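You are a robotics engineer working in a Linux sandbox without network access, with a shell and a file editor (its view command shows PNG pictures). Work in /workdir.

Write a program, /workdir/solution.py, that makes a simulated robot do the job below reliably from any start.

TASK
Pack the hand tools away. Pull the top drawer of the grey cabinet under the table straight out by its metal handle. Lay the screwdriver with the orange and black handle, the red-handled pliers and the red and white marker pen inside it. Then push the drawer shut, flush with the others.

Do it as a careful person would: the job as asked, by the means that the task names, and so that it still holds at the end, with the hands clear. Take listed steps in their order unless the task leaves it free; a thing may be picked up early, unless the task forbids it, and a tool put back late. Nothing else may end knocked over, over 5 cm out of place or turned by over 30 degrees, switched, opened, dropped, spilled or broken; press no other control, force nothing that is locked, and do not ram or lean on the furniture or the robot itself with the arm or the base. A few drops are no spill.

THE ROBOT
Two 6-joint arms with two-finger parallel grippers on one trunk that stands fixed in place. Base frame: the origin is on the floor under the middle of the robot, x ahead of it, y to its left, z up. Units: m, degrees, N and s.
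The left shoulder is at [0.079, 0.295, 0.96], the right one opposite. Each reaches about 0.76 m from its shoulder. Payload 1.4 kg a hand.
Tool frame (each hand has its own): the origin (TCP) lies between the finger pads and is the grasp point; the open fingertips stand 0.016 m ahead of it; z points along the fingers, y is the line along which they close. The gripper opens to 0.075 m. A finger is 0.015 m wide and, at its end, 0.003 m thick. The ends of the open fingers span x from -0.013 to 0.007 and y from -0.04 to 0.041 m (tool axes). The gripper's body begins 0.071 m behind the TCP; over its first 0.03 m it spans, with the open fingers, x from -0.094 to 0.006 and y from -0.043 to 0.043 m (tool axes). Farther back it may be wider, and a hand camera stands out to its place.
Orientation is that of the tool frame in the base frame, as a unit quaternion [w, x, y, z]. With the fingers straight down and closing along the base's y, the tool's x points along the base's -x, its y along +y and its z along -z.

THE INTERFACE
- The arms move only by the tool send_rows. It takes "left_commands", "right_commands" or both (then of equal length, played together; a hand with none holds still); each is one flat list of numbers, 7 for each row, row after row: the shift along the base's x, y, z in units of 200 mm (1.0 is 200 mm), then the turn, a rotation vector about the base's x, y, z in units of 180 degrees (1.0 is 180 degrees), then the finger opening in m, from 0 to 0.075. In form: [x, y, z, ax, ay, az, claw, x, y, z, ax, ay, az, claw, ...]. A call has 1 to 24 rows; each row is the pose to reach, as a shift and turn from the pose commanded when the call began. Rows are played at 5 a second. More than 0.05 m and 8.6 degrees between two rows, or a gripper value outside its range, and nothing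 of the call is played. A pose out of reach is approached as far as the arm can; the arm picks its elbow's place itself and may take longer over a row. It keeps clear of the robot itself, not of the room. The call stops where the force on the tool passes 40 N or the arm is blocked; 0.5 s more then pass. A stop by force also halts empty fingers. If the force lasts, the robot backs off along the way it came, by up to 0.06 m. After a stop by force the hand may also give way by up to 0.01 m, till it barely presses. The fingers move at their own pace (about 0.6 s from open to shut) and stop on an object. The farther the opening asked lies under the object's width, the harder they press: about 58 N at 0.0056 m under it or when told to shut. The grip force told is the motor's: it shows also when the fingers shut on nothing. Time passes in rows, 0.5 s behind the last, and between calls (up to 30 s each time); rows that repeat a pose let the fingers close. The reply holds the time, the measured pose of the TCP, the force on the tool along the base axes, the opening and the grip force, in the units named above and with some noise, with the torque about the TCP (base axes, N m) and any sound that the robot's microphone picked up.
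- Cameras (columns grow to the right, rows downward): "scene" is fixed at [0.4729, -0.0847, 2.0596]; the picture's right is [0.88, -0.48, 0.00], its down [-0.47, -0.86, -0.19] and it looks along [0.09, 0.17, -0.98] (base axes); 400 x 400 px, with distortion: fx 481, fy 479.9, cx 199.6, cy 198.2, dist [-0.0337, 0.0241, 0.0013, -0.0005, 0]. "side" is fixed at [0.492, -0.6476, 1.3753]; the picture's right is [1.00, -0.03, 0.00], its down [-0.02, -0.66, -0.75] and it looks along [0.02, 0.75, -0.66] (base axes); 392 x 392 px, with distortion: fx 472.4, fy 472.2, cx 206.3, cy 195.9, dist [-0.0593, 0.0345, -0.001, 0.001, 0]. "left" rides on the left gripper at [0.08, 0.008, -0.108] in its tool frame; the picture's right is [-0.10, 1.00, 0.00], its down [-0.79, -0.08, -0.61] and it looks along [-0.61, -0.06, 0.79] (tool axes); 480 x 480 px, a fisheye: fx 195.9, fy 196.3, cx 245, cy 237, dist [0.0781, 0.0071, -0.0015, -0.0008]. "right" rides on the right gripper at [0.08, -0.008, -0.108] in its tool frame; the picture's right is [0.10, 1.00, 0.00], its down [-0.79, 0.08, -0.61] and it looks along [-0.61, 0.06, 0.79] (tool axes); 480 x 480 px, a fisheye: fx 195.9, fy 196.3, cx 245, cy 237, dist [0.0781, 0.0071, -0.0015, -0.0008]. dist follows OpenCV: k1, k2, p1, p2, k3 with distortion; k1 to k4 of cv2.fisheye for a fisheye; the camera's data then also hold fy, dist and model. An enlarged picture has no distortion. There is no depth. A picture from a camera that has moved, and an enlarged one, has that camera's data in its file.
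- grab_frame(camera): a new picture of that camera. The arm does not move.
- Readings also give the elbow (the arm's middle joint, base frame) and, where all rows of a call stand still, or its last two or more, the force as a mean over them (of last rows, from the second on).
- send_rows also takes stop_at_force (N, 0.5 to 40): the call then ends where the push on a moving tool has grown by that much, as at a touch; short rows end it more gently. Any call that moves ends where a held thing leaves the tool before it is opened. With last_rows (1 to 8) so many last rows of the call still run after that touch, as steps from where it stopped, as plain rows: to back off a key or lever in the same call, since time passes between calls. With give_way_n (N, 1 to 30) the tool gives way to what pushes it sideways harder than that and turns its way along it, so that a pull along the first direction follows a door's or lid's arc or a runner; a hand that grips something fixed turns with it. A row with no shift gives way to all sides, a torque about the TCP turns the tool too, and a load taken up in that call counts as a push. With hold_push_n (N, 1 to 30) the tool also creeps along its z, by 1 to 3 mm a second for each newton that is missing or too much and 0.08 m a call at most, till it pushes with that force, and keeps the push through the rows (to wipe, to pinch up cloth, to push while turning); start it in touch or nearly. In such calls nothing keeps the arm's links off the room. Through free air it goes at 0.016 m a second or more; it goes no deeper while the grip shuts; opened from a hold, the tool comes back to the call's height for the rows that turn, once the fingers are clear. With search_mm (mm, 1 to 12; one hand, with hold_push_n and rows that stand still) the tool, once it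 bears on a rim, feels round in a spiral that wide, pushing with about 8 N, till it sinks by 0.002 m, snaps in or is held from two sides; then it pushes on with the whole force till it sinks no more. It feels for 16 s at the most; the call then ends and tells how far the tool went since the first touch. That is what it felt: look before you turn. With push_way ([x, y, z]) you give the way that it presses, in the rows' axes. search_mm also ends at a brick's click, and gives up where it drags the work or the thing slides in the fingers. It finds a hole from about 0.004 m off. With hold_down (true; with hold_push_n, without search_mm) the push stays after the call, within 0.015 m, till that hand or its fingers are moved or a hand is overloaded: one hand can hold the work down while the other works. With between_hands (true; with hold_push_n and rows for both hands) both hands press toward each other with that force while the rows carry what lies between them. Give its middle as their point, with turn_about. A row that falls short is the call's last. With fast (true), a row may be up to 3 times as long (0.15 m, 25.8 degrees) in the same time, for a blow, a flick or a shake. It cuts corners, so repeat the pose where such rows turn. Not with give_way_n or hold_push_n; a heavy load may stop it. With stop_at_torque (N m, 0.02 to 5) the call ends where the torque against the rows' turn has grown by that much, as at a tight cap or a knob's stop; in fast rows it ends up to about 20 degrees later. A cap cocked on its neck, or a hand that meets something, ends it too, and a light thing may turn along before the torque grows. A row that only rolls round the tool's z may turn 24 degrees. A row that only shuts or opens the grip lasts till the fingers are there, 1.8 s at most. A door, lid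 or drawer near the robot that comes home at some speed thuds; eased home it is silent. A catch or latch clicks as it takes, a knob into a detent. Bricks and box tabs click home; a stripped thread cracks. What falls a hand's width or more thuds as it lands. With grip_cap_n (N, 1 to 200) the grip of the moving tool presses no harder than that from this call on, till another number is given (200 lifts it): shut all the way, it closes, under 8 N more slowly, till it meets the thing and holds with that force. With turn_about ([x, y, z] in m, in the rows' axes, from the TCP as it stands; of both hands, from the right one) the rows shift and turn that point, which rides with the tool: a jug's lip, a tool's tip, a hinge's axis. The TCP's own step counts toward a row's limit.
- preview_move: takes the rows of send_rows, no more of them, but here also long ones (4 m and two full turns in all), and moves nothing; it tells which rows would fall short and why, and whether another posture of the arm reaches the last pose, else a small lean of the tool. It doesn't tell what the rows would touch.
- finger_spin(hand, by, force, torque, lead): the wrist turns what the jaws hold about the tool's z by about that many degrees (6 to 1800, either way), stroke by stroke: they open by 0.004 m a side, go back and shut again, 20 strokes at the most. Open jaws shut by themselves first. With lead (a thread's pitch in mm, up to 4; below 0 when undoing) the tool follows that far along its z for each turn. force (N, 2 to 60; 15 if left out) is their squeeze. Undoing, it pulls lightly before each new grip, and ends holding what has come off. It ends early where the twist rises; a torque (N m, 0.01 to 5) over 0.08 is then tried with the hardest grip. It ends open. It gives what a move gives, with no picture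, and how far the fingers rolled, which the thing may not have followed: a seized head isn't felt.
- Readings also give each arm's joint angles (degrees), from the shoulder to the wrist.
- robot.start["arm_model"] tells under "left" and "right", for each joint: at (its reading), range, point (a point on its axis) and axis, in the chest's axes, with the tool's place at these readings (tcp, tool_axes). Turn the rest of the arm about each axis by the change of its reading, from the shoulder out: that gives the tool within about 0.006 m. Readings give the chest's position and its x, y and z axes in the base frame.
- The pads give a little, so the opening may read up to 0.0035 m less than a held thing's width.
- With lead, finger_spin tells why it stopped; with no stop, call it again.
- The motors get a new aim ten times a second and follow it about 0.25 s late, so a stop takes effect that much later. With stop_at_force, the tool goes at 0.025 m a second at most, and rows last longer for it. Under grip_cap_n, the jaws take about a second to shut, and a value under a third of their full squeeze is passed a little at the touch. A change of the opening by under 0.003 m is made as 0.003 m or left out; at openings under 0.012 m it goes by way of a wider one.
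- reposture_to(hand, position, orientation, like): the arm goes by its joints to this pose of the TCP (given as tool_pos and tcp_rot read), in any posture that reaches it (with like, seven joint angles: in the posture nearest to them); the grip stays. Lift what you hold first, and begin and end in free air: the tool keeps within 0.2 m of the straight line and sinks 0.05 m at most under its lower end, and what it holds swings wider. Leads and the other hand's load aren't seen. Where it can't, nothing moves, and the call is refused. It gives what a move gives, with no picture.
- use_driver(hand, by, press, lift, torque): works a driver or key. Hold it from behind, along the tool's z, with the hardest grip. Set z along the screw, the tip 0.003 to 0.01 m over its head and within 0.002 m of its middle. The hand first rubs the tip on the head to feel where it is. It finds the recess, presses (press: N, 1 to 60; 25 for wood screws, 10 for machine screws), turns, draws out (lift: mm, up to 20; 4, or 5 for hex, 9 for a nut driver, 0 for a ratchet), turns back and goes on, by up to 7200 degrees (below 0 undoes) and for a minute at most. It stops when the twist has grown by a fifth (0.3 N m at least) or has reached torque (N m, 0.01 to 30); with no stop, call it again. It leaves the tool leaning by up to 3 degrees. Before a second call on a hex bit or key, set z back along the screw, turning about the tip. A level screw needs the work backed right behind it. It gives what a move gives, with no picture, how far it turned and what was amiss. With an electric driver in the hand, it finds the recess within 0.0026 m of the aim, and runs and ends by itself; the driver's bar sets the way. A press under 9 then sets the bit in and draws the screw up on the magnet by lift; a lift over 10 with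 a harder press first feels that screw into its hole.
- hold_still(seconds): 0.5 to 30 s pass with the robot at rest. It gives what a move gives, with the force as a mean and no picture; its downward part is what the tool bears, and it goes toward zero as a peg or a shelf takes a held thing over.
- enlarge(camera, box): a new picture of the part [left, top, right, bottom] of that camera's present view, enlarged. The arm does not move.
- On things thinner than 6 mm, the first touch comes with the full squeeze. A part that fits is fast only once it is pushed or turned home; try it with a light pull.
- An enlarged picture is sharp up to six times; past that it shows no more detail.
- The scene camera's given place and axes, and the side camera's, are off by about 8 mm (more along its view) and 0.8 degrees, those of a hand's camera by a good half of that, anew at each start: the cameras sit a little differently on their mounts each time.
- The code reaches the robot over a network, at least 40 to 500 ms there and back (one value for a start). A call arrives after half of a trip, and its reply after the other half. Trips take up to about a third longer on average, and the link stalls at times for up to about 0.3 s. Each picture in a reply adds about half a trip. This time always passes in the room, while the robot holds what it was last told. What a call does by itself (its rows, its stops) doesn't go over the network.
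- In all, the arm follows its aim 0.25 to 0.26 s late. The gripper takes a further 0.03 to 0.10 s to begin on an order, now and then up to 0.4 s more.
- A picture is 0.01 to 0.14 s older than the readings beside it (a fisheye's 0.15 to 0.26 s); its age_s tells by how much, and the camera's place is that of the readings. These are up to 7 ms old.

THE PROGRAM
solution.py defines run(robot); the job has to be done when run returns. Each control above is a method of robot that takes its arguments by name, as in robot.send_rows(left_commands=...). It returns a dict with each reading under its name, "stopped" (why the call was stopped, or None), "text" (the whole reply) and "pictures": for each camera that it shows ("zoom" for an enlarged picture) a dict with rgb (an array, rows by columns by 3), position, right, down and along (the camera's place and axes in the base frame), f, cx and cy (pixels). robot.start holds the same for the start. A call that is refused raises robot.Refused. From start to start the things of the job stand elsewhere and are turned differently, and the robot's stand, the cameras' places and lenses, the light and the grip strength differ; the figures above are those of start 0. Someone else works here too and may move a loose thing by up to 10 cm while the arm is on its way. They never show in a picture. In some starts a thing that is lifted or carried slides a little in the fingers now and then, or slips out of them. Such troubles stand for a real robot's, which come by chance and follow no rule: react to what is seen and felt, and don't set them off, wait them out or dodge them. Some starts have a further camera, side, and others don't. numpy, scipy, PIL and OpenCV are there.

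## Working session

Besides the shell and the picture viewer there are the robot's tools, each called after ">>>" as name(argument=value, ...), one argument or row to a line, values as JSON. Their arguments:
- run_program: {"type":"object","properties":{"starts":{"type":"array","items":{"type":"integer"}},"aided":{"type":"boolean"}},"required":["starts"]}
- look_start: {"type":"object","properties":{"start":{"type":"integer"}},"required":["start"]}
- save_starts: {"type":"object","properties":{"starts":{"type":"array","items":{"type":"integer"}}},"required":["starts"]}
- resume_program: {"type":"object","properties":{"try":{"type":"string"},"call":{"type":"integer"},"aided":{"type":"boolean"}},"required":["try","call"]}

Start 0 reads:
clock: 0.0
left_tool_pos: [0.3264, 0.2196, 0.947]
left_tcp_rot: [-0.001, 0.0, 1.0, -0.004]
left_force: [-0.6, -0.1, -1.0]
left_ft_torque: [-0.05, 0.01, -0.02]
left_finger_gap: 0.0749
left_grip_force: 0.0
left_joint angles: [14.3, 11.0, 0.0, 100.0, 68.9, 89.5, 14.3]
left_elbow: [0.1278, 0.2831, 1.2188]
right_tool_pos: [0.2703, -0.0419, 0.9946]
right_tcp_rot: [0.003, -0.002, 1.0, 0.001]
right_force: [-0.4, -0.7, 0.0]
right_ft_torque: [-0.01, 0.03, -0.02]
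right_finger_gap: 0.0749
right_grip_force: 0.0
right_joint angles: [45.5, 20.0, 0.0, 77.6, 82.2, 90.1, 45.3]
right_elbow: [0.1371, -0.2212, 1.2078]
chest position: [-0.0, 0.0001, 0.9601]
chest axes: [[1.0, 0.0004, 0.0], [-0.0004, 1.0, 0.0], [0.0, 0.0, 1.0]]
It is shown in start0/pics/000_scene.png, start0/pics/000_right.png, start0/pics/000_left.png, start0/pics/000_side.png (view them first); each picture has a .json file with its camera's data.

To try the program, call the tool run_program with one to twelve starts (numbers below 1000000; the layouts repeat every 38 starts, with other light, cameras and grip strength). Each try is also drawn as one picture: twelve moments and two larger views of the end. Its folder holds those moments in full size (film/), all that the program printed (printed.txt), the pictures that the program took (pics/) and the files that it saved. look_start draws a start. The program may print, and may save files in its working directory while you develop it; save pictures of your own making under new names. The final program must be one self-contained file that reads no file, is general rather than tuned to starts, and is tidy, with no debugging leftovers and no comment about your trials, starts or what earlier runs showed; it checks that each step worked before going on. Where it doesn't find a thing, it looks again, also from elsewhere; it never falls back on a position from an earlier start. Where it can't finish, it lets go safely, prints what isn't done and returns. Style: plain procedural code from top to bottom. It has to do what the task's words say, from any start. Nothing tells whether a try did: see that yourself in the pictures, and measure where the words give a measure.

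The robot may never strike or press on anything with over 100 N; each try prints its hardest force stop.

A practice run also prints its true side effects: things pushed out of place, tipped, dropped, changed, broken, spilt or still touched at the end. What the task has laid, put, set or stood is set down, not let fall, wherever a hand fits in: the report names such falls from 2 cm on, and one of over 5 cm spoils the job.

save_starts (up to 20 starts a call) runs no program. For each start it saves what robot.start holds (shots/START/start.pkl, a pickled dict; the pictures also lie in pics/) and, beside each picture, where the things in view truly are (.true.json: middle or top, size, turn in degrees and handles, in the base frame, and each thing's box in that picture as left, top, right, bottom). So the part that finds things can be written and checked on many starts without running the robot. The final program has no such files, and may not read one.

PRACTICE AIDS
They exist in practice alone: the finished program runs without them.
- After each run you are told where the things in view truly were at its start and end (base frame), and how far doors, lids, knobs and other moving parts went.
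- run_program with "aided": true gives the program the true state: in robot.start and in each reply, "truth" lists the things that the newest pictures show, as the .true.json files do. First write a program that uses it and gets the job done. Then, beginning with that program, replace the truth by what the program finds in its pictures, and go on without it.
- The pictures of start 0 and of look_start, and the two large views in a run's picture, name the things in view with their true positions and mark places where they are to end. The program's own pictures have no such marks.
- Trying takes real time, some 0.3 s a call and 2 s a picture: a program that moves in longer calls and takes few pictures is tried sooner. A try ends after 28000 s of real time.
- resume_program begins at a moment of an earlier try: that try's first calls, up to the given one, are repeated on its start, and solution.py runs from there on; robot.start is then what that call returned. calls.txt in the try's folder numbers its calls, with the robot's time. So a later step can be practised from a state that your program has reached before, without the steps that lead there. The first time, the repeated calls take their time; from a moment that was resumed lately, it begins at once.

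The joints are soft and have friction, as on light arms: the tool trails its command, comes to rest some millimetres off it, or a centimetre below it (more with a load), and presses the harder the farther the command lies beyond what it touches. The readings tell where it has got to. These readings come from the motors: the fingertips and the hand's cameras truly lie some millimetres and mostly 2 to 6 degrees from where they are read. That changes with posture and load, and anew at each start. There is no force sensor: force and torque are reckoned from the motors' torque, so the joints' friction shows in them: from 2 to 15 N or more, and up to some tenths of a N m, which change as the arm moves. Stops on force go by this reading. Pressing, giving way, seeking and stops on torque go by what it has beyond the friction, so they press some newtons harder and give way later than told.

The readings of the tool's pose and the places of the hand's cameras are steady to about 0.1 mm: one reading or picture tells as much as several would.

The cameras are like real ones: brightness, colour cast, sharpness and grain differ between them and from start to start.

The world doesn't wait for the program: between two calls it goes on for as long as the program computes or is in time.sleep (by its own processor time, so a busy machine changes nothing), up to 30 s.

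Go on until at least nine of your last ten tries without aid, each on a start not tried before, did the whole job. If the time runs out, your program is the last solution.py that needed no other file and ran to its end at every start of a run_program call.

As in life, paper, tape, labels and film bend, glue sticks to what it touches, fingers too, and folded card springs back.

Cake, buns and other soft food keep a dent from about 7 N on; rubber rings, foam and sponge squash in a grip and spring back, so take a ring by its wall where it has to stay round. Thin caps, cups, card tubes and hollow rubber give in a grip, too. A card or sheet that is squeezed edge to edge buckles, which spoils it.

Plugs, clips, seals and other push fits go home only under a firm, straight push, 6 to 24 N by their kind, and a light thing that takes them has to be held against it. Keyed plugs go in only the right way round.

```bash
cd /workdir; ls -laR . | head -50; cat start0/pics/*.json; nproc; free -g; python3 -c "import cv2,scipy,numpy;print(cv2.__version__,scipy.__version__,numpy.__version__)"; pip list 2>/dev/null
```

```text
.:
total 16
drwxr-xr-x  4 agent agent 4096 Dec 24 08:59 .
drwxr-xr-x 22 root  root  4096 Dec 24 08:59 ..
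drwxr-xr-x  2 agent agent 4096 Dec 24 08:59 pics
drwxr-xr-x  3 agent agent 4096 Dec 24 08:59 start0

./pics:
total 8
drwxr-xr-x 2 agent agent 4096 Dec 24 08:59 .
drwxr-xr-x 4 agent agent 4096 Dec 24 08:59 ..

./start0:
total 12
drwxr-xr-x 3 agent agent 4096 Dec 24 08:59 .
drwxr-xr-x 4 agent agent 4096 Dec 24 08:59 ..
drwxr-xr-x 2 agent agent 4096 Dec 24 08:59 pics

./start0/pics:
total 1076
drwxr-xr-x 2 agent agent   4096 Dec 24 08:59 .
drwxr-xr-x 3 agent agent   4096 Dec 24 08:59 ..
-rw-r--r-- 1 agent agent    277 Jan  1  1970 000_left.json
-rw-r--r-- 1 agent agent 315290 Jan  1  1970 000_left.png
-rw-r--r-- 1 agent agent    276 Jan  1  1970 000_right.json
-rw-r--r-- 1 agent agent 248555 Jan  1  1970 000_right.png
-rw-r--r-- 1 agent agent    276 Jan  1  1970 000_scene.json
-rw-r--r-- 1 agent agent 268069 Jan  1  1970 000_scene.png
-rw-r--r-- 1 agent agent    275 Jan  1  1970 000_side.json
-rw-r--r-- 1 agent agent 238282 Jan  1  1970 000_side.png
{"position": [0.2472, 0.2283, 1.0548], "right": [0.0957, 0.9954, -0.0068], "down": [0.7883, -0.0717, 0.6111], "along": [0.6078, -0.0638, -0.7916], "f": 195.9, "cx": 245.0, "cy": 237.0, "fy": 196.3, "dist": [0.0781, 0.0071, -0.0015, -0.0008], "model": "fisheye", "age_s": 0.207}{"position": [0.1894, -0.0501, 1.1016], "right": [-0.1013, 0.9948, 0.0025], "down": [0.7837, 0.0783, 0.6162], "along": [0.6128, 0.0644, -0.7876], "f": 195.9, "cx": 245.0, "cy": 237.0, "fy": 196.3, "dist": [0.0781, 0.0071, -0.0015, -0.0008], "model": "fisheye", "age_s": 0.223}{"position": [0.4729, -0.0847, 2.0596], "right": [0.8797, -0.4755, 0.0], "down": [-0.467, -0.864, -0.1883], "along": [0.0895, 0.1656, -0.9821], "f": 481.0, "cx": 199.6, "cy": 198.2, "fy": 479.9, "dist": [-0.0337, 0.0241, 0.0013, -0.0005, 0], "model": "radial", "age_s": 0.077}{"position":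 [0.492, -0.6476, 1.3753], "right": [0.9996, -0.0291, 0.0], "down": [-0.0193, -0.6629, -0.7485], "along": [0.0218, 0.7481, -0.6632], "f": 472.4, "cx": 206.3, "cy": 195.9, "fy": 472.2, "dist": [-0.0593, 0.0345, -0.001, 0.001, 0], "model": "radial", "age_s": 0.059}2
               total        used        free      shared  buff/cache   available
Mem:               3           0           3           0           0           3
Swap:              0           0           0
4.12.0 1.16.1 2.3.5
```

View /workdir/start0/pics/000_scene.png

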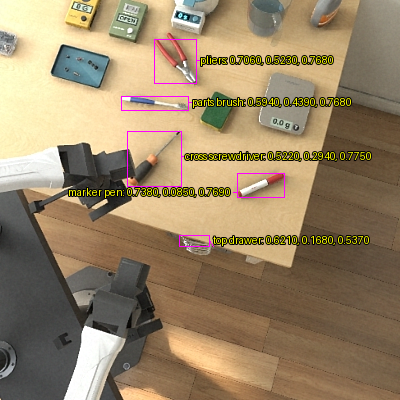

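View /workdir/start0/pics/000_right.png

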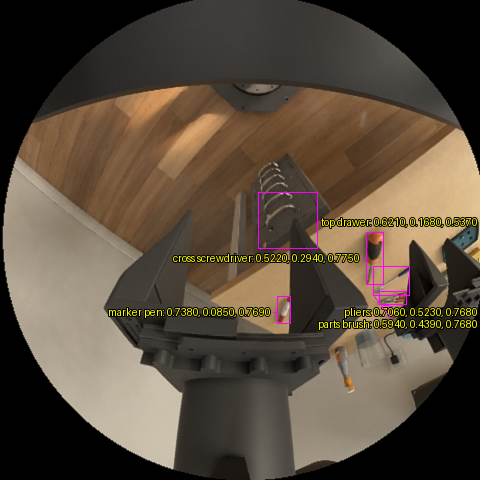

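View /workdir/start0/pics/000_left.png

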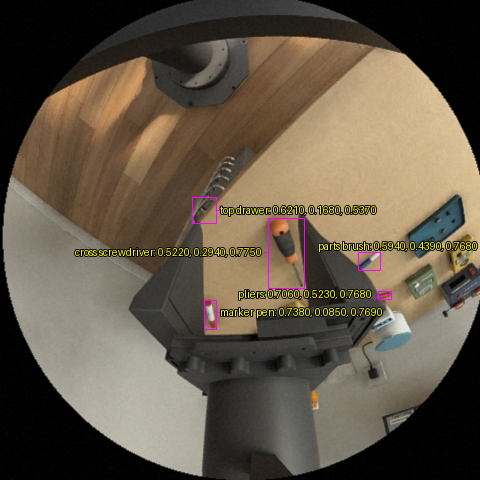

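View /workdir/start0/pics/000_side.png

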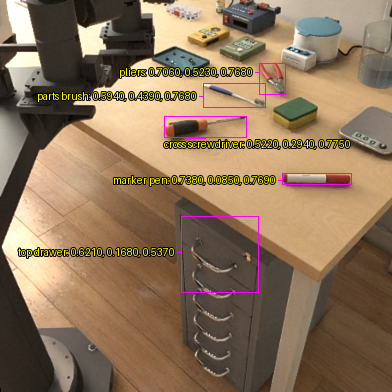

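>>> save_starts(
  starts=[0,1,2,3,4,5,6,7,8,9,10,11,12,13,14,15,16,17,18,19],
)

```text
shots/0: start.pkl, pics/000_scene.true.json, pics/000_right.true.json, pics/000_left.true.json, pics/000_side.true.json
shots/1: start.pkl, pics/000_scene.true.json, pics/000_right.true.json, pics/000_left.true.json, pics/000_side.true.json
shots/2: start.pkl, pics/000_scene.true.json, pics/000_right.true.json, pics/000_left.true.json, pics/000_side.true.json
shots/3: start.pkl, pics/000_scene.true.json, pics/000_right.true.json, pics/000_left.true.json, pics/000_side.true.json
shots/4: start.pkl, pics/000_scene.true.json, pics/000_right.true.json, pics/000_left.true.json, pics/000_side.true.json
shots/5: start.pkl, pics/000_scene.true.json, pics/000_right.true.json, pics/000_left.true.json, pics/000_side.true.json
shots/6: start.pkl, pics/000_scene.true.json, pics/000_right.true.json, pics/000_left.true.json, pics/000_side.true.json
shots/7: start.pkl, pics/000_scene.true.json, pics/000_right.true.json, pics/000_left.true.json, pics/000_side.true.json
shots/8: start.pkl, pics/000_scene.true.json, pics/000_right.true.json, pics/000_left.true.json, pics/000_side.true.json
shots/9: start.pkl, pics/000_scene.true.json, pics/000_right.true.json, pics/000_left.true.json, pics/000_side.true.json
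shots/10: start.pkl, pics/000_scene.true.json, pics/000_right.true.json, pics/000_left.true.json, pics/000_side.true.json
shots/11: start.pkl, pics/000_scene.true.json, pics/000_right.true.json, pics/000_left.true.json, pics/000_side.true.json
shots/12: start.pkl, pics/000_scene.true.json, pics/000_right.true.json, pics/000_left.true.json, pics/000_side.true.json
shots/13: start.pkl, pics/000_scene.true.json, pics/000_right.true.json, pics/000_left.true.json, pics/000_side.true.json
shots/14: start.pkl, pics/000_scene.true.json, pics/000_right.true.json, pics/000_left.true.json, pics/000_side.true.json
shots/15: start.pkl, pics/000_scene.true.json, pics/000_right.true.json, pics/000_left.true.json, pics/000_side.true.json
shots/16: start.pkl, pics/000_scene.true.json, pics/000_right.true.json, pics/000_left.true.json, pics/000_side.true.json
shots/17: start.pkl, pics/000_scene.true.json, pics/000_right.true.json, pics/000_left.true.json, pics/000_side.true.json
shots/18: start.pkl, pics/000_scene.true.json, pics/000_right.true.json, pics/000_left.true.json, pics/000_side.true.json
shots/19: start.pkl, pics/000_scene.true.json, pics/000_right.true.json, pics/000_left.true.json, pics/000_side.true.json
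```

```bash
cd /workdir; ls shots/0 shots/0/pics; cat shots/0/pics/000_scene.true.json; echo; cat shots/0/pics/000_side.true.json; echo; python3 -c "
import pickle
d=pickle.load(open('shots/0/start.pkl','rb'))
for k,v in d.items():
    if k!='pictures': print(k,':',v)
for k,v in d['pictures'].items():
    print(k,{a:(b if a!='rgb' else b.shape) for a,b in v.items()})
"
```

```text
shots/0:
pics
start.pkl

shots/0/pics:
000_left.json
000_left.png
000_left.true.json
000_right.json
000_right.png
000_right.true.json
000_scene.json
000_scene.png
000_scene.true.json
000_side.json
000_side.png
000_side.true.json
{"time_s": 0.0, "things": [{"name": "top drawer", "centre": [0.621, 0.168, 0.537], "handles": [[0.509, 0.057, 0.552]], "moves": "slides", "axis": [-0.71, -0.71, 0.0], "now": 0.0, "shut_open": [0.0, 0.315], "box": [179, 235, 209, 246]}, {"name": "cross screwdriver", "centre": [0.522, 0.294, 0.775], "size": [0.204, 0.034, 0.031], "yaw": 21.0, "tilt": 0, "foot_top_z": [0.76, 0.791], "handles": [[0.469, 0.274, 0.775]], "box": [127, 131, 181, 186]}, {"name": "pliers", "centre": [0.706, 0.523, 0.768], "size": [0.173, 0.04, 0.016], "yaw": -85.0, "tilt": 1, "foot_top_z": [0.758, 0.777], "handles": [[0.71, 0.564, 0.767]], "box": [154, 39, 196, 83]}, {"name": "marker pen", "centre": [0.738, 0.085, 0.769], "size": [0.135, 0.02, 0.018], "yaw": -4.0, "tilt": 0, "foot_top_z": [0.76, 0.778], "box": [237, 173, 284, 197]}, {"name": "parts brush", "centre": [0.594, 0.439, 0.768], "size": [0.19, 0.015, 0.017], "yaw": -37.0, "tilt": 0, "foot_top_z": [0.76, 0.777], "handles": [[0.563, 0.461, 0.764]], "box": [121, 96, 188, 110]}]}
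{"time_s": 0.0, "things": [{"name": "top drawer", "centre": [0.621, 0.168, 0.537], "handles": [[0.509, 0.057, 0.552]], "moves": "slides", "axis": [-0.71, -0.71, 0.0], "now": 0.0, "shut_open": [0.0, 0.315], "box": [181, 216, 258, 292]}, {"name": "cross screwdriver", "centre": [0.522, 0.294, 0.775], "size": [0.204, 0.034, 0.031], "yaw": 21.0, "tilt": 0, "foot_top_z": [0.76, 0.791], "handles": [[0.469, 0.274, 0.775]], "box": [164, 116, 246, 137]}, {"name": "pliers", "centre": [0.706, 0.523, 0.768], "size": [0.173, 0.04, 0.016], "yaw": -85.0, "tilt": 1, "foot_top_z": [0.758, 0.777], "handles": [[0.71, 0.564, 0.767]], "box": [259, 63, 285, 94]}, {"name": "marker pen", "centre": [0.738, 0.085, 0.769], "size": [0.135, 0.02, 0.018], "yaw": -4.0, "tilt": 0, "foot_top_z": [0.76, 0.778], "box": [282, 173, 351, 184]}, {"name": "parts brush", "centre": [0.594, 0.439, 0.768], "size": [0.19, 0.015, 0.017], "yaw": -37.0, "tilt": 0, "foot_top_z": [0.76, 0.777], "handles": [[0.563, 0.461, 0.764]], "box": [203, 83, 265, 107]}]}
stopped : None
text : clock: 0.0
left_tool_pos: [0.3264, 0.2196, 0.947]
left_tcp_rot: [-0.001, 0.0, 1.0, -0.004]
left_force: [-0.6, -0.1, -1.0]
left_ft_torque: [-0.05, 0.01, -0.02]
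left_finger_gap: 0.0749
left_grip_force: 0.0
left_joint angles: [14.3, 11.0, 0.0, 100.0, 68.9, 89.5, 14.3]
left_elbow: [0.1278, 0.2831, 1.2188]
right_tool_pos: [0.2703, -0.0419, 0.9946]
right_tcp_rot: [0.003, -0.002, 1.0, 0.001]
right_force: [-0.4, -0.7, 0.0]
right_ft_torque: [-0.01, 0.03, -0.02]
right_finger_gap: 0.0749
right_grip_force: 0.0
right_joint angles: [45.5, 20.0, 0.0, 77.6, 82.2, 90.1, 45.3]
right_elbow: [0.1371, -0.2212, 1.2078]
chest position: [-0.0, 0.0001, 0.9601]
chest axes: [[1.0, 0.0004, 0.0], [-0.0004, 1.0, 0.0], [0.0, 0.0, 1.0]]
clock : 0.0
left_tool_pos : [0.3264, 0.2196, 0.947]
left_tcp_rot : [-0.001, 0.0, 1.0, -0.004]
left_force : [-0.6, -0.1, -1.0]
left_ft_torque : [-0.05, 0.01, -0.02]
left_finger_gap : 0.0749
left_grip_force : 0.0
left_joint angles : [14.3, 11.0, 0.0, 100.0, 68.9, 89.5, 14.3]
left_elbow : [0.1278, 0.2831, 1.2188]
right_tool_pos : [0.2703, -0.0419, 0.9946]
right_tcp_rot : [0.003, -0.002, 1.0, 0.001]
right_force : [-0.4, -0.7, 0.0]
right_ft_torque : [-0.01, 0.03, -0.02]
right_finger_gap : 0.0749
right_grip_force : 0.0
right_joint angles : [45.5, 20.0, 0.0, 77.6, 82.2, 90.1, 45.3]
right_elbow : [0.1371, -0.2212, 1.2078]
chest position : [-0.0, 0.0001, 0.9601]
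chest axes : [[1.0, 0.0004, 0.0], [-0.0004, 1.0, 0.0], [0.0, 0.0, 1.0]]
arm_model : {'left': {'at': [14.27, 11.03, 0.0, 100.03, 68.95, 89.51, 14.29], 'range': [[-148.0, 173.0], [-88.0, 118.0], [0.0, 0.0], [2.0, 175.0], [-88.0, 88.0], [2.0, 178.0], [-118.0, 118.0]], 'point': [[0.06, 0.3, -0.0409], [0.0794, 0.295, 0.0], [0.0794, 0.295, 0.0], [0.1283, 0.2826, 0.2591], [0.3708, 0.2209, 0.2271], [0.4091, 0.2112, 0.1531], [0.3707, 0.2207, 0.1178]], 'axis': [[0.0, 0.0, -1.0], [0.2465, 0.9691, 0.0], [0.0, 0.0, 0.0], [0.2465, 0.9691, 0.0], [0.2465, 0.9691, 0.0], [0.9692, -0.2465, -0.0001], [0.0022, 0.0082, 1.0]], 'slides': [False, False, False, False, False, False, False], 'tcp': [0.3264, 0.2196, -0.0131], 'tool_axes': [[-1.0, -0.0003, 0.0022], [-0.0003, 1.0, -0.0082], [-0.0022, -0.0082, -1.0]]}, 'right': {'at': [45.49, 20.03, 0.0, 77.58, 82.15, 90.14, 45.34], 'range': [[-148.0, 173.0], [-88.0, 118.0], [0.0, 0.0], [2.0, 175.0], [-88.0, 88.0], [2.0, 178.0], [-118.0, 118.0]], 'point': [[0.06, -0.3, -0.0409], [0.074, -0.2857, 0.0], [0.074, -0.2857, 0.0], [0.1374, -0.2212, 0.248], [0.3132, -0.0424, 0.2751], [0.3411, -0.014, 0.2012], [0.3136, -0.0422, 0.1658]], 'axis': [[0.0, 0.0, 1.0], [-0.7131, 0.7011, 0.0], [0.0, 0.0, 0.0], [-0.7131, 0.7011, 0.0], [-0.7131, 0.7011, 0.0], [-0.7011, -0.7131, -0.0041], [0.0047, 0.0012, -1.0]], 'slides': [False, False, False, False, False, False, False], 'tcp': [0.2702, -0.0421, 0.0346], 'tool_axes': [[-1.0, -0.0026, -0.0047], [-0.0026, 1.0, 0.0012], [0.0047, 0.0012, -1.0]]}}
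scene {'position': array([ 0.4729, -0.0847,  2.0596]), 'right': array([ 0.8797, -0.4755,  0.    ]), 'down': array([-0.467 , -0.864 , -0.1883]), 'along': array([ 0.0895,  0.1656, -0.9821]), 'f': 481.0, 'cx': 199.6, 'cy': 198.2, 'fy': 479.9, 'dist': array([-0.0337,  0.0241,  0.0013, -0.0005,  0.    ]), 'model': 'radial', 'age_s': 0.077, 'rgb': (400, 400, 3)}
right {'position': array([ 0.1894, -0.0501,  1.1016]), 'right': array([-0.1013,  0.9948,  0.0025]), 'down': array([0.7837, 0.0783, 0.6162]), 'along': array([ 0.6128,  0.0644, -0.7876]), 'f': 195.9, 'cx': 245.0, 'cy': 237.0, 'fy': 196.3, 'dist': array([ 0.0781,  0.0071, -0.0015, -0.0008]), 'model': 'fisheye', 'age_s': 0.223, 'rgb': (480, 480, 3)}
left {'position': array([0.2472, 0.2283, 1.0548]), 'right': array([ 0.0957,  0.9954, -0.0068]), 'down': array([ 0.7883, -0.0717,  0.6111]), 'along': array([ 0.6078, -0.0638, -0.7916]), 'f': 195.9, 'cx': 245.0, 'cy': 237.0, 'fy': 196.3, 'dist': array([ 0.0781,  0.0071, -0.0015, -0.0008]), 'model': 'fisheye', 'age_s': 0.207, 'rgb': (480, 480, 3)}
side {'position': array([ 0.492 , -0.6476,  1.3753]), 'right': array([ 0.9996, -0.0291,  0.    ]), 'down': array([-0.0193, -0.6629, -0.7485]), 'along': array([ 0.0218,  0.7481, -0.6632]), 'f': 472.4, 'cx': 206.3, 'cy': 195.9, 'fy': 472.2, 'dist': array([-0.0593,  0.0345, -0.001 ,  0.001 ,  0.    ]), 'model': 'radial', 'age_s': 0.059, 'rgb': (392, 392, 3)}
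```

>>> save_starts(
  starts=[20,21,22,23,24,25,26,27,28,29,30,31,32,33,34,35,36,37,38,39],
)

```text
shots/20: start.pkl, pics/000_scene.true.json, pics/000_right.true.json, pics/000_left.true.json, pics/000_side.true.json
shots/21: start.pkl, pics/000_scene.true.json, pics/000_right.true.json, pics/000_left.true.json, pics/000_side.true.json
shots/22: start.pkl, pics/000_scene.true.json, pics/000_right.true.json, pics/000_left.true.json, pics/000_side.true.json
shots/23: start.pkl, pics/000_scene.true.json, pics/000_right.true.json, pics/000_left.true.json, pics/000_side.true.json
shots/24: start.pkl, pics/000_scene.true.json, pics/000_right.true.json, pics/000_left.true.json, pics/000_side.true.json
shots/25: start.pkl, pics/000_scene.true.json, pics/000_right.true.json, pics/000_left.true.json, pics/000_side.true.json
shots/26: start.pkl, pics/000_scene.true.json, pics/000_right.true.json, pics/000_left.true.json, pics/000_side.true.json
shots/27: start.pkl, pics/000_scene.true.json, pics/000_right.true.json, pics/000_left.true.json, pics/000_side.true.json
shots/28: start.pkl, pics/000_scene.true.json, pics/000_right.true.json, pics/000_left.true.json, pics/000_side.true.json
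shots/29: start.pkl, pics/000_scene.true.json, pics/000_right.true.json, pics/000_left.true.json, pics/000_side.true.json
shots/30: start.pkl, pics/000_scene.true.json, pics/000_right.true.json, pics/000_left.true.json, pics/000_side.true.json
shots/31: start.pkl, pics/000_scene.true.json, pics/000_right.true.json, pics/000_left.true.json, pics/000_side.true.json
shots/32: start.pkl, pics/000_scene.true.json, pics/000_right.true.json, pics/000_left.true.json, pics/000_side.true.json
shots/33: start.pkl, pics/000_scene.true.json, pics/000_right.true.json, pics/000_left.true.json, pics/000_side.true.json
shots/34: start.pkl, pics/000_scene.true.json, pics/000_right.true.json, pics/000_left.true.json, pics/000_side.true.json
shots/35: start.pkl, pics/000_scene.true.json, pics/000_right.true.json, pics/000_left.true.json, pics/000_side.true.json
shots/36: start.pkl, pics/000_scene.true.json, pics/000_right.true.json, pics/000_left.true.json, pics/000_side.true.json
shots/37: start.pkl, pics/000_scene.true.json, pics/000_right.true.json, pics/000_left.true.json, pics/000_side.true.json
shots/38: start.pkl, pics/000_scene.true.json, pics/000_right.true.json, pics/000_left.true.json, pics/000_side.true.json
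shots/39: start.pkl, pics/000_scene.true.json, pics/000_right.true.json, pics/000_left.true.json, pics/000_side.true.json
```

```bash
cd /workdir; cat > summ.py <<'E'
import pickle,json,glob,sys,numpy as np
def truth(s):
    T={}
    for f in glob.glob(f'shots/{s}/pics/*.true.json'):
        for t in json.load(open(f))['things']: T[t['name']]=t
    return T
if __name__=='__main__':
  for s in range(int(sys.argv[1]),int(sys.argv[2])):
    d=pickle.load(open(f'shots/{s}/start.pkl','rb'));T=truth(s)
    dr=T.get('top drawer')
    print(s,'side' in d['pictures'],'L',d['left_tool_pos'],'R',d['right_tool_pos'],'chest',d['chest position'],'scene',d['pictures']['scene']['position'],d['pictures']['scene']['rgb'].shape, d['pictures']['scene']['f'])
    if dr: print('   drawer',dr['handles'],round(np.degrees(np.arctan2(dr['axis'][1],dr['axis'][0]))),dr['shut_open'])
    print('   ',' | '.join(f"{k[:10]} {t['centre']} {t.get('yaw')}" for k,t in sorted(T.items()) if k!='top drawer'))
E
python3 summ.py 0 40
```

```text
0 True L [0.3264, 0.2196, 0.947] R [0.2703, -0.0419, 0.9946] chest [-0.0, 0.0001, 0.9601] scene [ 0.4729 -0.0847  2.0596] (400, 400, 3) 481.0
   drawer [[0.509, 0.057, 0.552]] -135 [0.0, 0.315]
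    cross scre [0.522, 0.294, 0.775] 21.0 | marker pen [0.738, 0.085, 0.769] -4.0 | parts brus [0.594, 0.439, 0.768] -37.0 | pliers [0.706, 0.523, 0.768] -85.0
1 True L [0.3344, 0.2645, 0.9468] R [0.2673, -0.0584, 0.9851] chest [0.0001, 0.0, 0.9602] scene [ 0.3855 -0.2553  2.0061] (400, 400, 3) 515.0
   drawer [[0.474, 0.021, 0.552]] -135 [0.0, 0.315]
    chipped mo [0.401, 0.649, 0.768] -45.0 | cleaning r [0.611, 0.156, 0.623] None | cross scre [0.299, 0.315, 0.775] -56.0 | marker pen [0.634, 0.09, 0.769] 137.0 | motor arma [0.429, 0.626, 0.768] -25.0 | parts brus [0.558, 0.403, 0.768] -37.0 | parts tray [0.42, 0.605, 0.767] -45.0 | pliers [0.701, 0.496, 0.768] 157.0 | rear wheel [0.454, 0.59, 0.769] -70.0 | scorched a [0.401, 0.588, 0.768] -53.0 | split tyre [0.382, 0.615, 0.767] -45.0 | sponge [0.7, 0.29, 0.776] None
2 True L [0.3179, 0.2329, 0.9675] R [0.2673, -0.0504, 0.948] chest [0.0001, -0.0001, 0.9601] scene [ 0.4688 -0.1098  2.0253] (400, 400, 3) 513.6
   drawer [[0.474, 0.021, 0.552]] -135 [0.0, 0.315]
    cross scre [0.451, 0.277, 0.775] -38.0 | marker pen [0.622, 0.222, 0.769] -21.0 | parts brus [0.558, 0.403, 0.768] -37.0 | parts tray [0.42, 0.605, 0.767] -45.0 | pliers [0.689, 0.5, 0.768] 131.0 | rear wheel [0.454, 0.59, 0.769] -70.0 | scorched a [0.401, 0.588, 0.768] -53.0 | split tyre [0.382, 0.615, 0.767] -45.0 | sponge [0.7, 0.29, 0.776] None
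3 True L [0.324, 0.2251, 0.9798] R [0.3253, -0.0749, 0.9474] chest [0.0001, -0.0001, 0.96] scene [0.0785 0.2486 2.0277] (400, 400, 3) 515.0
   drawer [[0.509, 0.057, 0.552]] -135 [0.0, 0.315]
    cross scre [0.395, 0.364, 0.775] -35.0 | marker pen [0.607, 0.147, 0.769] -14.0 | parts brus [0.594, 0.439, 0.768] -37.0 | pliers [0.754, 0.474, 0.768] -49.0
4 True L [0.2851, 0.172, 0.9939] R [0.2608, -0.0752, 1.0086] chest [0.0, -0.0001, 0.96] scene [0.0416 0.0761 1.667 ] (400, 400, 3) 515.0
   drawer [[0.544, 0.021, 0.552]] -135 [0.0, 0.315]
    cross scre [0.323, 0.298, 0.775] 106.0 | marker pen [0.715, 0.035, 0.769] -121.0 | pliers [0.702, 0.476, 0.768] 123.0
5 True L [0.2938, 0.1612, 1.0051] R [0.268, -0.0644, 0.9938] chest [-0.0001, 0.0001, 0.96] scene [ 0.3013 -0.1418  1.7165] (400, 400, 3) 403.6
   drawer [[0.474, 0.021, 0.552]] -135 [0.0, 0.315]
    cross scre [0.251, 0.301, 0.775] 162.0 | marker pen [0.67, 0.07, 0.769] 136.0 | parts brus [0.558, 0.403, 0.768] -37.0 | pliers [0.582, 0.513, 0.768] -49.0
6 True L [0.3561, 0.1727, 0.9476] R [0.3035, -0.1389, 0.9754] chest [-0.0001, -0.0002, 0.96] scene [ 0.142  -0.0497  1.6752] (400, 400, 3) 474.3
   drawer [[0.544, -0.049, 0.552]] -135 [0.0, 0.315]
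    cross scre [0.402, 0.327, 0.775] 30.0 | marker pen [0.602, 0.014, 0.769] -139.0 | motor arma [0.5, 0.555, 0.768] -25.0 | parts brus [0.629, 0.332, 0.768] -37.0 | parts tray [0.491, 0.534, 0.767] -45.0 | pliers [0.707, 0.38, 0.768] 110.0 | rear wheel [0.525, 0.519, 0.769] -70.0 | scorched a [0.472, 0.517, 0.768] -53.0 | split tyre [0.453, 0.544, 0.767] -45.0
7 True L [0.3189, 0.2331, 0.9467] R [0.2766, -0.0185, 0.9862] chest [0.0, 0.0001, 0.9598] scene [ 0.4904 -0.2297  1.6425] (400, 400, 3) 492.9
   drawer [[0.438, 0.057, 0.552]] -135 [0.0, 0.315]
    cross scre [0.408, 0.282, 0.775] 160.0 | marker pen [0.513, 0.118, 0.769] -143.0 | parts brus [0.523, 0.438, 0.768] -37.0 | parts tray [0.385, 0.64, 0.767] -45.0 | pliers [0.57, 0.508, 0.768] -66.0 | rear wheel [0.419, 0.625, 0.769] -70.0 | scorched a [0.366, 0.623, 0.768] -53.0 | sponge [0.665, 0.325, 0.776] None
8 True L [0.3441, 0.1964, 0.9751] R [0.3018, -0.1392, 1.0111] chest [0.0, -0.0001, 0.9601] scene [0.5604 0.0336 1.7182] (400, 400, 3) 435.1
   drawer [[0.509, -0.014, 0.552]] -135 [0.0, 0.315]
    cross scre [0.432, 0.207, 0.775] 144.0 | marker pen [0.63, 0.002, 0.769] 65.0 | parts brus [0.594, 0.368, 0.768] -37.0 | parts tray [0.456, 0.569, 0.767] -45.0 | pliers [0.636, 0.451, 0.768] 127.0 | rear wheel [0.49, 0.554, 0.769] -70.0 | scorched a [0.436, 0.552, 0.768] -53.0 | split tyre [0.417, 0.58, 0.767] -45.0 | sponge [0.735, 0.255, 0.776] None
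9 True L [0.3246, 0.5251, 0.9471] R [0.3154, -0.1054, 0.9478] chest [0.0001, 0.0001, 0.96] scene [0.0906 0.0914 1.6739] (400, 400, 3) 422.3
   drawer [[0.474, -0.049, 0.552]] -135 [0.0, 0.315]
    box divide [0.248, 0.691, 0.771] -45.0 | brush hold [0.277, 0.695, 0.769] -45.0 | cross scre [0.355, 0.181, 0.775] -177.0 | gear guard [0.271, 0.702, 0.767] -45.0 | marker pen [0.528, 0.042, 0.769] -94.0 | motor arma [0.252, 0.681, 0.765] -120.0 | parts tray [0.421, 0.534, 0.767] -45.0 | pliers [0.735, 0.375, 0.768] 123.0 | rear wheel [0.454, 0.519, 0.769] -70.0 | scorched a [0.401, 0.517, 0.768] -53.0 | split tyre [0.382, 0.544, 0.767] -45.0
10 True L [0.3125, 0.1146, 0.9479] R [0.3568, -0.1668, 0.9474] chest [0.0001, -0.0, 0.9601] scene [ 0.5912 -0.198   1.6393] (400, 400, 3) 455.6
   drawer [[0.544, -0.049, 0.552]] -135 [0.0, 0.315]
    cross scre [0.465, 0.138, 0.775] 50.0 | marker pen [0.548, 0.062, 0.769] 124.0 | parts brus [0.629, 0.332, 0.768] -37.0 | pliers [0.696, 0.43, 0.768] -51.0
11 True L [0.3577, 0.1627, 0.9472] R [0.3048, -0.1339, 0.9999] chest [-0.0, 0.0, 0.96] scene [ 0.0706 -0.0659  1.6829] (400, 400, 3) 431.2
   drawer [[0.474, -0.049, 0.552]] -135 [0.0, 0.315]
    cross scre [0.319, 0.331, 0.775] 114.0 | marker pen [0.649, 0.113, 0.769] 105.0 | motor arma [0.429, 0.555, 0.768] -25.0 | parts brus [0.558, 0.333, 0.768] -37.0 | parts tray [0.421, 0.534, 0.767] -45.0 | pliers [0.728, 0.399, 0.768] -43.0 | rear wheel [0.454, 0.519, 0.769] -70.0 | scorched a [0.401, 0.517, 0.768] -53.0 | split tyre [0.382, 0.545, 0.767] -45.0 | sponge [0.7, 0.219, 0.776] None
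12 True L [0.302, 0.1458, 1.0199] R [0.295, -0.155, 1.0115] chest [-0.0002, -0.0, 0.96] scene [ 0.5743 -0.2754  2.0177] (400, 400, 3) 515.0
   drawer [[0.474, -0.049, 0.552]] -135 [0.0, 0.315]
    cross scre [0.416, 0.238, 0.775] -126.0 | marker pen [0.499, -0.005, 0.769] 11.0 | parts brus [0.559, 0.332, 0.768] -37.0 | pliers [0.686, 0.392, 0.768] 147.0
13 True L [0.3376, 0.2694, 0.9469] R [0.2707, -0.0252, 0.9479] chest [-0.0001, 0.0002, 0.9599] scene [0.0849 0.2325 2.0364] (400, 400, 3) 500.8
   drawer [[0.474, 0.021, 0.552]] -135 [0.0, 0.315]
    chipped mo [0.401, 0.649, 0.768] -45.0 | cross scre [0.36, 0.369, 0.775] 125.0 | marker pen [0.598, 0.098, 0.769] 177.0 | motor arma [0.429, 0.626, 0.768] -25.0 | parts brus [0.558, 0.403, 0.768] -37.0 | parts tray [0.42, 0.605, 0.767] -45.0 | pliers [0.59, 0.523, 0.768] -47.0 | rear wheel [0.454, 0.59, 0.769] -70.0 | scorched a [0.401, 0.588, 0.768] -53.0 | split tyre [0.382, 0.615, 0.767] -45.0 | sponge [0.7, 0.29, 0.776] None
14 True L [0.3641, 0.1534, 0.9482] R [0.2975, -0.145, 1.0166] chest [-0.0002, 0.0003, 0.9601] scene [ 0.5473 -0.2696  1.6817] (400, 400, 3) 456.0
   drawer [[0.544, -0.049, 0.552]] -135 [0.0, 0.315]
    cross scre [0.527, 0.219, 0.775] -104.0 | marker pen [0.543, 0.075, 0.769] -115.0 | parts brus [0.629, 0.333, 0.768] -37.0 | parts tray [0.491, 0.534, 0.767] -45.0 | pliers [0.734, 0.424, 0.768] 46.0 | rear wheel [0.525, 0.519, 0.769] -70.0 | scorched a [0.472, 0.517, 0.768] -53.0 | split tyre [0.452, 0.545, 0.767] -45.0 | sponge [0.771, 0.22, 0.776] None
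15 True L [0.3494, 0.1827, 0.9478] R [0.3165, -0.1012, 0.9828] chest [0.0, 0.0001, 0.9599] scene [0.4647 0.2494 1.6969] (400, 400, 3) 330.7
   drawer [[0.544, -0.049, 0.552]] -135 [0.0, 0.315]
    chipped mo [0.472, 0.578, 0.768] -45.0 | cross scre [0.369, 0.296, 0.775] -128.0 | marker pen [0.58, 0.164, 0.769] 72.0 | motor arma [0.5, 0.555, 0.768] -25.0 | parts brus [0.629, 0.332, 0.768] -37.0 | parts tray [0.491, 0.534, 0.767] -45.0 | pliers [0.727, 0.439, 0.768] 119.0 | rear wheel [0.525, 0.519, 0.769] -70.0 | scorched a [0.472, 0.517, 0.768] -53.0 | split tyre [0.453, 0.544, 0.767] -45.0
16 True L [0.3058, 0.1333, 0.9784] R [0.314, -0.1089, 0.9472] chest [0.0001, -0.0, 0.9598] scene [0.3311 0.1582 1.6996] (400, 400, 3) 342.4
   drawer [[0.474, -0.049, 0.552]] -135 [0.0, 0.315]
    cross scre [0.333, 0.245, 0.775] -55.0 | marker pen [0.529, 0.158, 0.769] -17.0 | parts brus [0.559, 0.332, 0.768] -37.0 | pliers [0.655, 0.395, 0.768] -94.0 | scorched a [0.401, 0.517, 0.768] -53.0
17 True L [0.2545, 0.4727, 0.9856] R [0.3583, -0.1647, 0.9476] chest [-0.0, -0.0, 0.96] scene [ 0.1379 -0.0448  1.7058] (400, 400, 3) 387.7
   drawer [[0.474, -0.049, 0.552]] -135 [0.0, 0.315]
    brush hold [0.277, 0.695, 0.769] -45.0 | cross scre [0.275, 0.278, 0.775] 44.0 | gear guard [0.271, 0.702, 0.767] -45.0 | marker pen [0.638, 0.085, 0.769] -175.0 | motor arma [0.265, 0.688, 0.769] -56.0 | motor magn [0.244, 0.698, 0.772] -51.0 | parts box  [0.209, 0.704, 0.782] None | parts tray [0.421, 0.534, 0.767] -45.0 | pliers [0.713, 0.374, 0.768] -68.0 | rear wheel [0.454, 0.519, 0.769] -70.0 | scorched a [0.401, 0.517, 0.768] -53.0
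18 True L [0.3427, 0.1941, 0.9726] R [0.3231, -0.0778, 0.947] chest [0.0003, 0.0001, 0.96] scene [0.1052 0.0599 1.6512] (400, 400, 3) 441.2
   drawer [[0.474, 0.021, 0.552]] -135 [0.0, 0.315]
    cleaning r [0.611, 0.156, 0.623] None | cross scre [0.368, 0.289, 0.775] -124.0 | marker pen [0.7, 0.144, 0.769] 113.0 | parts brus [0.559, 0.403, 0.768] -37.0 | pliers [0.684, 0.521, 0.768] -34.0 | scorched a [0.401, 0.588, 0.768] -53.0 | sponge [0.7, 0.29, 0.776] None
19 True L [0.2937, 0.264, 1.0158] R [0.2695, -0.0459, 0.9821] chest [-0.0, 0.0001, 0.96] scene [-0.076   0.2562  1.9969] (400, 400, 3) 515.0
   drawer [[0.509, 0.057, 0.552]] -135 [0.0, 0.315]
    cross scre [0.394, 0.428, 0.775] -50.0 | marker pen [0.6, 0.053, 0.769] -98.0 | parts brus [0.594, 0.439, 0.768] -37.0 | pliers [0.692, 0.522, 0.768] -180.0
20 True L [0.3055, 0.2463, 0.9464] R [0.2675, -0.0539, 0.9966] chest [0.0, -0.0, 0.96] scene [ 0.5852 -0.2064  1.6516] (400, 400, 3) 441.6
   drawer [[0.474, 0.021, 0.552]] -135 [0.0, 0.315]
    cross scre [0.41, 0.212, 0.775] -73.0 | marker pen [0.672, 0.174, 0.769] 134.0 | motor arma [0.429, 0.626, 0.768] -25.0 | parts brus [0.558, 0.403, 0.768] -37.0 | parts tray [0.42, 0.605, 0.767] -45.0 | pliers [0.645, 0.482, 0.768] -48.0 | rear wheel [0.454, 0.59, 0.769] -70.0 | scorched a [0.401, 0.588, 0.768] -53.0 | split tyre [0.382, 0.615, 0.767] -45.0 | sponge [0.7, 0.29, 0.776] None
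21 True L [0.3463, 0.2499, 0.9471] R [0.2639, -0.0655, 0.9906] chest [0.0002, 0.0001, 0.96] scene [ 0.1596 -0.5247  2.3323] (400, 400, 3) 515.0
   drawer [[0.474, 0.021, 0.552]] -135 [0.0, 0.315]
    chipped mo [0.401, 0.649, 0.768] -45.0 | cleaning r [0.611, 0.156, 0.623] None | cross scre [0.392, 0.301, 0.775] -171.0 | marker pen [0.547, 0.108, 0.769] -53.0 | motor arma [0.429, 0.626, 0.768] -25.0 | parts brus [0.558, 0.403, 0.768] -37.0 | parts tray [0.42, 0.605, 0.767] -45.0 | pliers [0.648, 0.446, 0.768] 109.0 | rear wheel [0.454, 0.59, 0.769] -70.0 | scorched a [0.401, 0.588, 0.768] -53.0 | split tyre [0.382, 0.615, 0.767] -45.0 | sponge [0.7, 0.29, 0.776] None
22 True L [0.3667, 0.3559, 0.947] R [0.2721, -0.0013, 0.9483] chest [-0.0, -0.0001, 0.96] scene [ 0.4491 -0.2183  1.6103] (400, 400, 3) 462.1
   drawer [[0.403, 0.092, 0.552]] -135 [0.0, 0.315]
    armature t [0.525, 0.694, 0.787] None | chipped mo [0.331, 0.72, 0.768] -45.0 | cross scre [0.327, 0.253, 0.775] -163.0 | marker pen [0.648, 0.197, 0.769] -157.0 | motor arma [0.359, 0.696, 0.768] -25.0 | parts brus [0.488, 0.474, 0.768] -37.0 | parts tray [0.35, 0.675, 0.767] -45.0 | pliers [0.58, 0.57, 0.768] -128.0 | rear wheel [0.384, 0.66, 0.769] -70.0 | scorched a [0.33, 0.658, 0.768] -53.0 | split tyre [0.311, 0.686, 0.767] -45.0 | sponge [0.629, 0.361, 0.776] None
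23 True L [0.29, 0.1665, 0.9991] R [0.3036, -0.1357, 1.0018] chest [0.0, -0.0001, 0.9599] scene [ 0.5217 -0.2971  1.6436] (400, 400, 3) 457.4
   drawer [[0.474, -0.049, 0.552]] -135 [0.0, 0.315]
    cross scre [0.457, 0.243, 0.775] -11.0 | marker pen [0.655, -0.016, 0.769] 106.0 | parts brus [0.558, 0.333, 0.768] -37.0 | pliers [0.656, 0.422, 0.768] -26.0 | scorched a [0.401, 0.517, 0.768] -53.0
24 True L [0.2822, 0.1788, 1.0241] R [0.2709, -0.0363, 0.9471] chest [-0.0, 0.0001, 0.9599] scene [0.1071 0.1869 2.0638] (400, 400, 3) 515.0
   drawer [[0.474, 0.021, 0.552]] -135 [0.0, 0.315]
    cross scre [0.338, 0.311, 0.775] 135.0 | marker pen [0.672, 0.112, 0.769] 46.0 | parts brus [0.559, 0.403, 0.768] -37.0 | pliers [0.718, 0.476, 0.768] -47.0
25 True L [0.3599, 0.259, 0.9475] R [0.2703, -0.0339, 0.9863] chest [0.0, 0.0001, 0.9598] scene [ 0.3855 -0.1768  1.6601] (400, 400, 3) 387.5
   drawer [[0.474, 0.021, 0.552]] -135 [0.0, 0.315]
    chipped mo [0.401, 0.649, 0.768] -45.0 | cross scre [0.401, 0.335, 0.775] -22.0 | marker pen [0.609, 0.18, 0.769] 97.0 | motor arma [0.429, 0.626, 0.768] -25.0 | parts brus [0.558, 0.403, 0.768] -37.0 | parts tray [0.42, 0.605, 0.767] -45.0 | pliers [0.7, 0.498, 0.768] 136.0 | rear wheel [0.454, 0.59, 0.769] -70.0 | scorched a [0.401, 0.588, 0.768] -53.0 | split tyre [0.382, 0.615, 0.767] -45.0 | sponge [0.7, 0.29, 0.776] None
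26 True L [0.3024, 0.1401, 1.0118] R [0.3173, -0.1013, 0.9476] chest [-0.0002, 0.0001, 0.9601] scene [ 0.531  -0.1894  1.6845] (400, 400, 3) 433.1
   drawer [[0.509, -0.014, 0.552]] -135 [0.0, 0.315]
    cross scre [0.469, 0.233, 0.775] -167.0 | marker pen [0.692, 0.022, 0.769] -71.0 | parts brus [0.594, 0.368, 0.768] -37.0 | pliers [0.748, 0.436, 0.768] -41.0
27 True L [0.3269, 0.2718, 1.0129] R [0.2672, -0.0676, 0.9999] chest [-0.0001, -0.0, 0.9602] scene [ 0.4237 -0.1827  1.703 ] (400, 400, 3) 430.1
   drawer [[0.509, 0.057, 0.552]] -135 [0.0, 0.315]
    cross scre [0.34, 0.33, 0.775] 30.0 | marker pen [0.699, 0.094, 0.769] 131.0 | parts brus [0.594, 0.439, 0.768] -37.0 | pliers [0.624, 0.519, 0.768] 131.0 | scorched a [0.436, 0.623, 0.768] -53.0
28 True L [0.2888, 0.167, 0.9867] R [0.3164, -0.106, 0.9483] chest [0.0001, -0.0001, 0.9598] scene [0.0716 0.1371 1.6617] (400, 400, 3) 399.4
   drawer [[0.474, -0.049, 0.552]] -135 [0.0, 0.315]
    cross scre [0.298, 0.214, 0.775] -75.0 | marker pen [0.554, 0.093, 0.769] -42.0 | parts brus [0.559, 0.332, 0.768] -37.0 | parts tray [0.421, 0.534, 0.767] -45.0 | pliers [0.682, 0.398, 0.768] 117.0 | rear wheel [0.454, 0.519, 0.769] -70.0 | scorched a [0.401, 0.517, 0.768] -53.0 | split tyre [0.382, 0.544, 0.767] -45.0
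29 True L [0.3111, 0.242, 1.0109] R [0.2722, 0.0053, 0.9479] chest [0.0001, 0.0, 0.9601] scene [-0.0335  0.287   2.0249] (400, 400, 3) 515.0
   drawer [[0.474, 0.092, 0.552]] -135 [0.0, 0.315]
    cross scre [0.334, 0.398, 0.775] -99.0 | marker pen [0.689, 0.197, 0.769] -103.0 | parts brus [0.559, 0.474, 0.768] -37.0 | pliers [0.684, 0.533, 0.768] -47.0
30 True L [0.3052, 0.2493, 1.015] R [0.3252, -0.0724, 0.9476] chest [-0.0, 0.0001, 0.96] scene [0.2021 0.1444 2.0722] (400, 400, 3) 515.0
   drawer [[0.509, 0.057, 0.552]] -135 [0.0, 0.315]
    cross scre [0.348, 0.412, 0.775] -108.0 | marker pen [0.652, 0.134, 0.769] -76.0 | parts brus [0.594, 0.438, 0.768] -37.0 | pliers [0.723, 0.521, 0.768] -1.0
31 True L [0.3869, 0.3002, 0.9465] R [0.2709, -0.0214, 0.9479] chest [0.0001, -0.0, 0.9601] scene [ 0.3768 -0.008   2.0465] (400, 400, 3) 452.3
   drawer [[0.474, 0.021, 0.552]] -135 [0.0, 0.315]
    armature t [0.595, 0.624, 0.787] None | chipped mo [0.401, 0.649, 0.768] -45.0 | cleaning r [0.611, 0.156, 0.623] None | cross scre [0.233, 0.357, 0.775] 96.0 | marker pen [0.566, 0.199, 0.769] 163.0 | motor arma [0.429, 0.626, 0.768] -25.0 | parts brus [0.558, 0.403, 0.768] -37.0 | parts tray [0.42, 0.605, 0.767] -45.0 | pliers [0.642, 0.507, 0.768] 54.0 | rear wheel [0.454, 0.59, 0.769] -70.0 | scorched a [0.401, 0.588, 0.768] -53.0 | split tyre [0.382, 0.615, 0.767] -45.0 | sponge [0.7, 0.29, 0.776] None
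32 True L [0.3258, 0.2236, 0.947] R [0.2607, -0.0775, 0.985] chest [-0.0001, -0.0002, 0.9599] scene [ 0.3657 -0.2589  1.6633] (400, 400, 3) 384.2
   drawer [[0.474, 0.021, 0.552]] -135 [0.0, 0.315]
    cleaning r [0.611, 0.156, 0.623] None | cross scre [0.444, 0.344, 0.775] 127.0 | marker pen [0.716, 0.122, 0.769] 1.0 | motor arma [0.429, 0.626, 0.768] -25.0 | parts brus [0.558, 0.403, 0.768] -37.0 | parts tray [0.42, 0.605, 0.767] -45.0 | pliers [0.617, 0.537, 0.768] 51.0 | rear wheel [0.454, 0.59, 0.769] -70.0 | scorched a [0.401, 0.588, 0.768] -53.0 | split tyre [0.382, 0.615, 0.767] -45.0 | sponge [0.7, 0.29, 0.776] None
33 True L [0.3115, 0.2406, 1.0102] R [0.2705, -0.0276, 0.9478] chest [0.0001, -0.0, 0.96] scene [ 0.3906 -0.2987  1.9981] (400, 400, 3) 515.0
   drawer [[0.474, 0.092, 0.552]] -135 [0.0, 0.315]
    cross scre [0.421, 0.365, 0.775] 105.0 | marker pen [0.498, 0.247, 0.769] 48.0 | parts brus [0.558, 0.474, 0.768] -37.0 | pliers [0.646, 0.572, 0.768] -112.0
34 True L [0.3375, 0.2038, 0.9829] R [0.2699, -0.0406, 0.9474] chest [-0.0001, -0.0, 0.9599] scene [ 0.3569 -0.2469  1.6604] (400, 400, 3) 429.3
   drawer [[0.474, 0.021, 0.552]] -135 [0.0, 0.315]
    cross scre [0.347, 0.313, 0.775] 101.0 | marker pen [0.544, 0.217, 0.769] -107.0 | parts brus [0.559, 0.403, 0.768] -37.0 | pliers [0.629, 0.459, 0.768] 113.0 | scorched a [0.401, 0.588, 0.768] -53.0 | sponge [0.7, 0.29, 0.776] None
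35 True L [0.2921, 0.1635, 1.0088] R [0.2573, -0.0879, 0.9902] chest [-0.0, 0.0002, 0.96] scene [ 0.3866 -0.3534  2.0043] (400, 400, 3) 515.0
   drawer [[0.474, -0.049, 0.552]] -135 [0.0, 0.315]
    cross scre [0.441, 0.242, 0.775] 142.0 | marker pen [0.477, 0.037, 0.769] -180.0 | parts brus [0.559, 0.332, 0.768] -37.0 | pliers [0.673, 0.405, 0.768] 62.0 | scorched a [0.401, 0.517, 0.768] -53.0
36 True L [0.2745, 0.282, 1.0142] R [0.2725, -0.0318, 0.9485] chest [0.0, -0.0001, 0.9598] scene [0.0808 0.322  1.6971] (400, 400, 3) 366.1
   drawer [[0.474, 0.092, 0.552]] -135 [0.0, 0.315]
    cross scre [0.381, 0.487, 0.775] 161.0 | marker pen [0.612, 0.109, 0.769] -103.0 | parts brus [0.558, 0.474, 0.768] -37.0 | pliers [0.612, 0.613, 0.768] -138.0
37 True L [0.3306, 0.2167, 0.9472] R [0.3229, -0.0812, 0.9476] chest [-0.0002, 0.0001, 0.9599] scene [ 0.5844 -0.4822  2.2941] (400, 400, 3) 515.0
   drawer [[0.403, 0.021, 0.552]] -135 [0.0, 0.315]
    cross scre [0.288, 0.3, 0.775] -52.0 | marker pen [0.587, 0.025, 0.769] 85.0 | motor arma [0.359, 0.625, 0.768] -25.0 | parts brus [0.488, 0.403, 0.768] -37.0 | parts tray [0.35, 0.605, 0.767] -45.0 | pliers [0.576, 0.446, 0.768] 139.0 | rear wheel [0.384, 0.589, 0.769] -70.0 | scorched a [0.33, 0.588, 0.768] -53.0 | split tyre [0.311, 0.615, 0.767] -45.0 | sponge [0.629, 0.29, 0.776] None
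38 True L [0.3234, 0.224, 0.968] R [0.2683, -0.0527, 0.9906] chest [-0.0, -0.0001, 0.9601] scene [ 0.4462 -0.1191  1.6949] (400, 400, 3) 384.6
   drawer [[0.509, 0.057, 0.552]] -135 [0.0, 0.315]
    cross scre [0.522, 0.294, 0.775] 21.0 | marker pen [0.738, 0.085, 0.769] -4.0 | parts brus [0.594, 0.439, 0.768] -37.0 | pliers [0.706, 0.523, 0.768] -85.0
39 True L [0.3218, 0.228, 0.9464] R [0.2642, -0.0709, 0.9821] chest [0.0, -0.0, 0.9601] scene [ 0.3587 -0.3559  1.9682] (400, 400, 3) 515.0
   drawer [[0.474, 0.021, 0.552]] -135 [0.0, 0.315]
    cleaning r [0.611, 0.156, 0.623] None | cross scre [0.299, 0.315, 0.775] -56.0 | marker pen [0.634, 0.09, 0.769] 137.0 | parts brus [0.558, 0.403, 0.768] -37.0 | parts tray [0.42, 0.605, 0.767] -45.0 | pliers [0.701, 0.496, 0.768] 157.0 | rear wheel [0.454, 0.59, 0.769] -70.0 | scorched a [0.401, 0.588, 0.768] -53.0 | split tyre [0.382, 0.615, 0.767] -45.0 | sponge [0.7, 0.29, 0.776] None
```

```bash
cd /workdir; cat > mont.py <<'E'
import sys,cv2,numpy as np
def mont(files,out,cols=4,size=400,labels=None):
    ims=[]
    for i,f in enumerate(files):
        im=cv2.imread(f) if isinstance(f,str) else f
        if im is None: im=np.zeros((size,size,3),np.uint8)
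        h,w=im.shape[:2]; s=size/max(h,w)
        im=cv2.resize(im,(int(w*s),int(h*s)),interpolation=cv2.INTER_AREA if s<1 else cv2.INTER_CUBIC)
        c=np.zeros((size,size,3),np.uint8); c[:im.shape[0],:im.shape[1]]=im
        cv2.putText(c,str(labels[i]) if labels else str(i),(4,16),0,0.55,(0,255,255),2)
        ims.append(c)
    while len(ims)%cols: ims.append(np.zeros_like(ims[0]))
    cv2.imwrite(out,np.vstack([np.hstack(ims[i:i+cols]) for i in range(0,len(ims),cols)]))
if __name__=='__main__':
    out=sys.argv[1];cols=int(sys.argv[2]);size=int(sys.argv[3]);fs=sys.argv[4:]
    mont(fs,out,cols,size,['/'.join(f.split('/')[-3::2])[-26:] for f in fs])
E
mkdir -p v; python3 mont.py v/a.png 4 400 $(for i in 1 3 4 5 6 8 9 15 19 21 22 37; do echo shots/$i/pics/000_scene.png; done);  python3 mont.py v/b.png 4 400 $(for i in 1 3 4 5 6 8 9 15 19 21 22 37; do echo shots/$i/pics/000_side.png; done)
```

```text
(no output)
```

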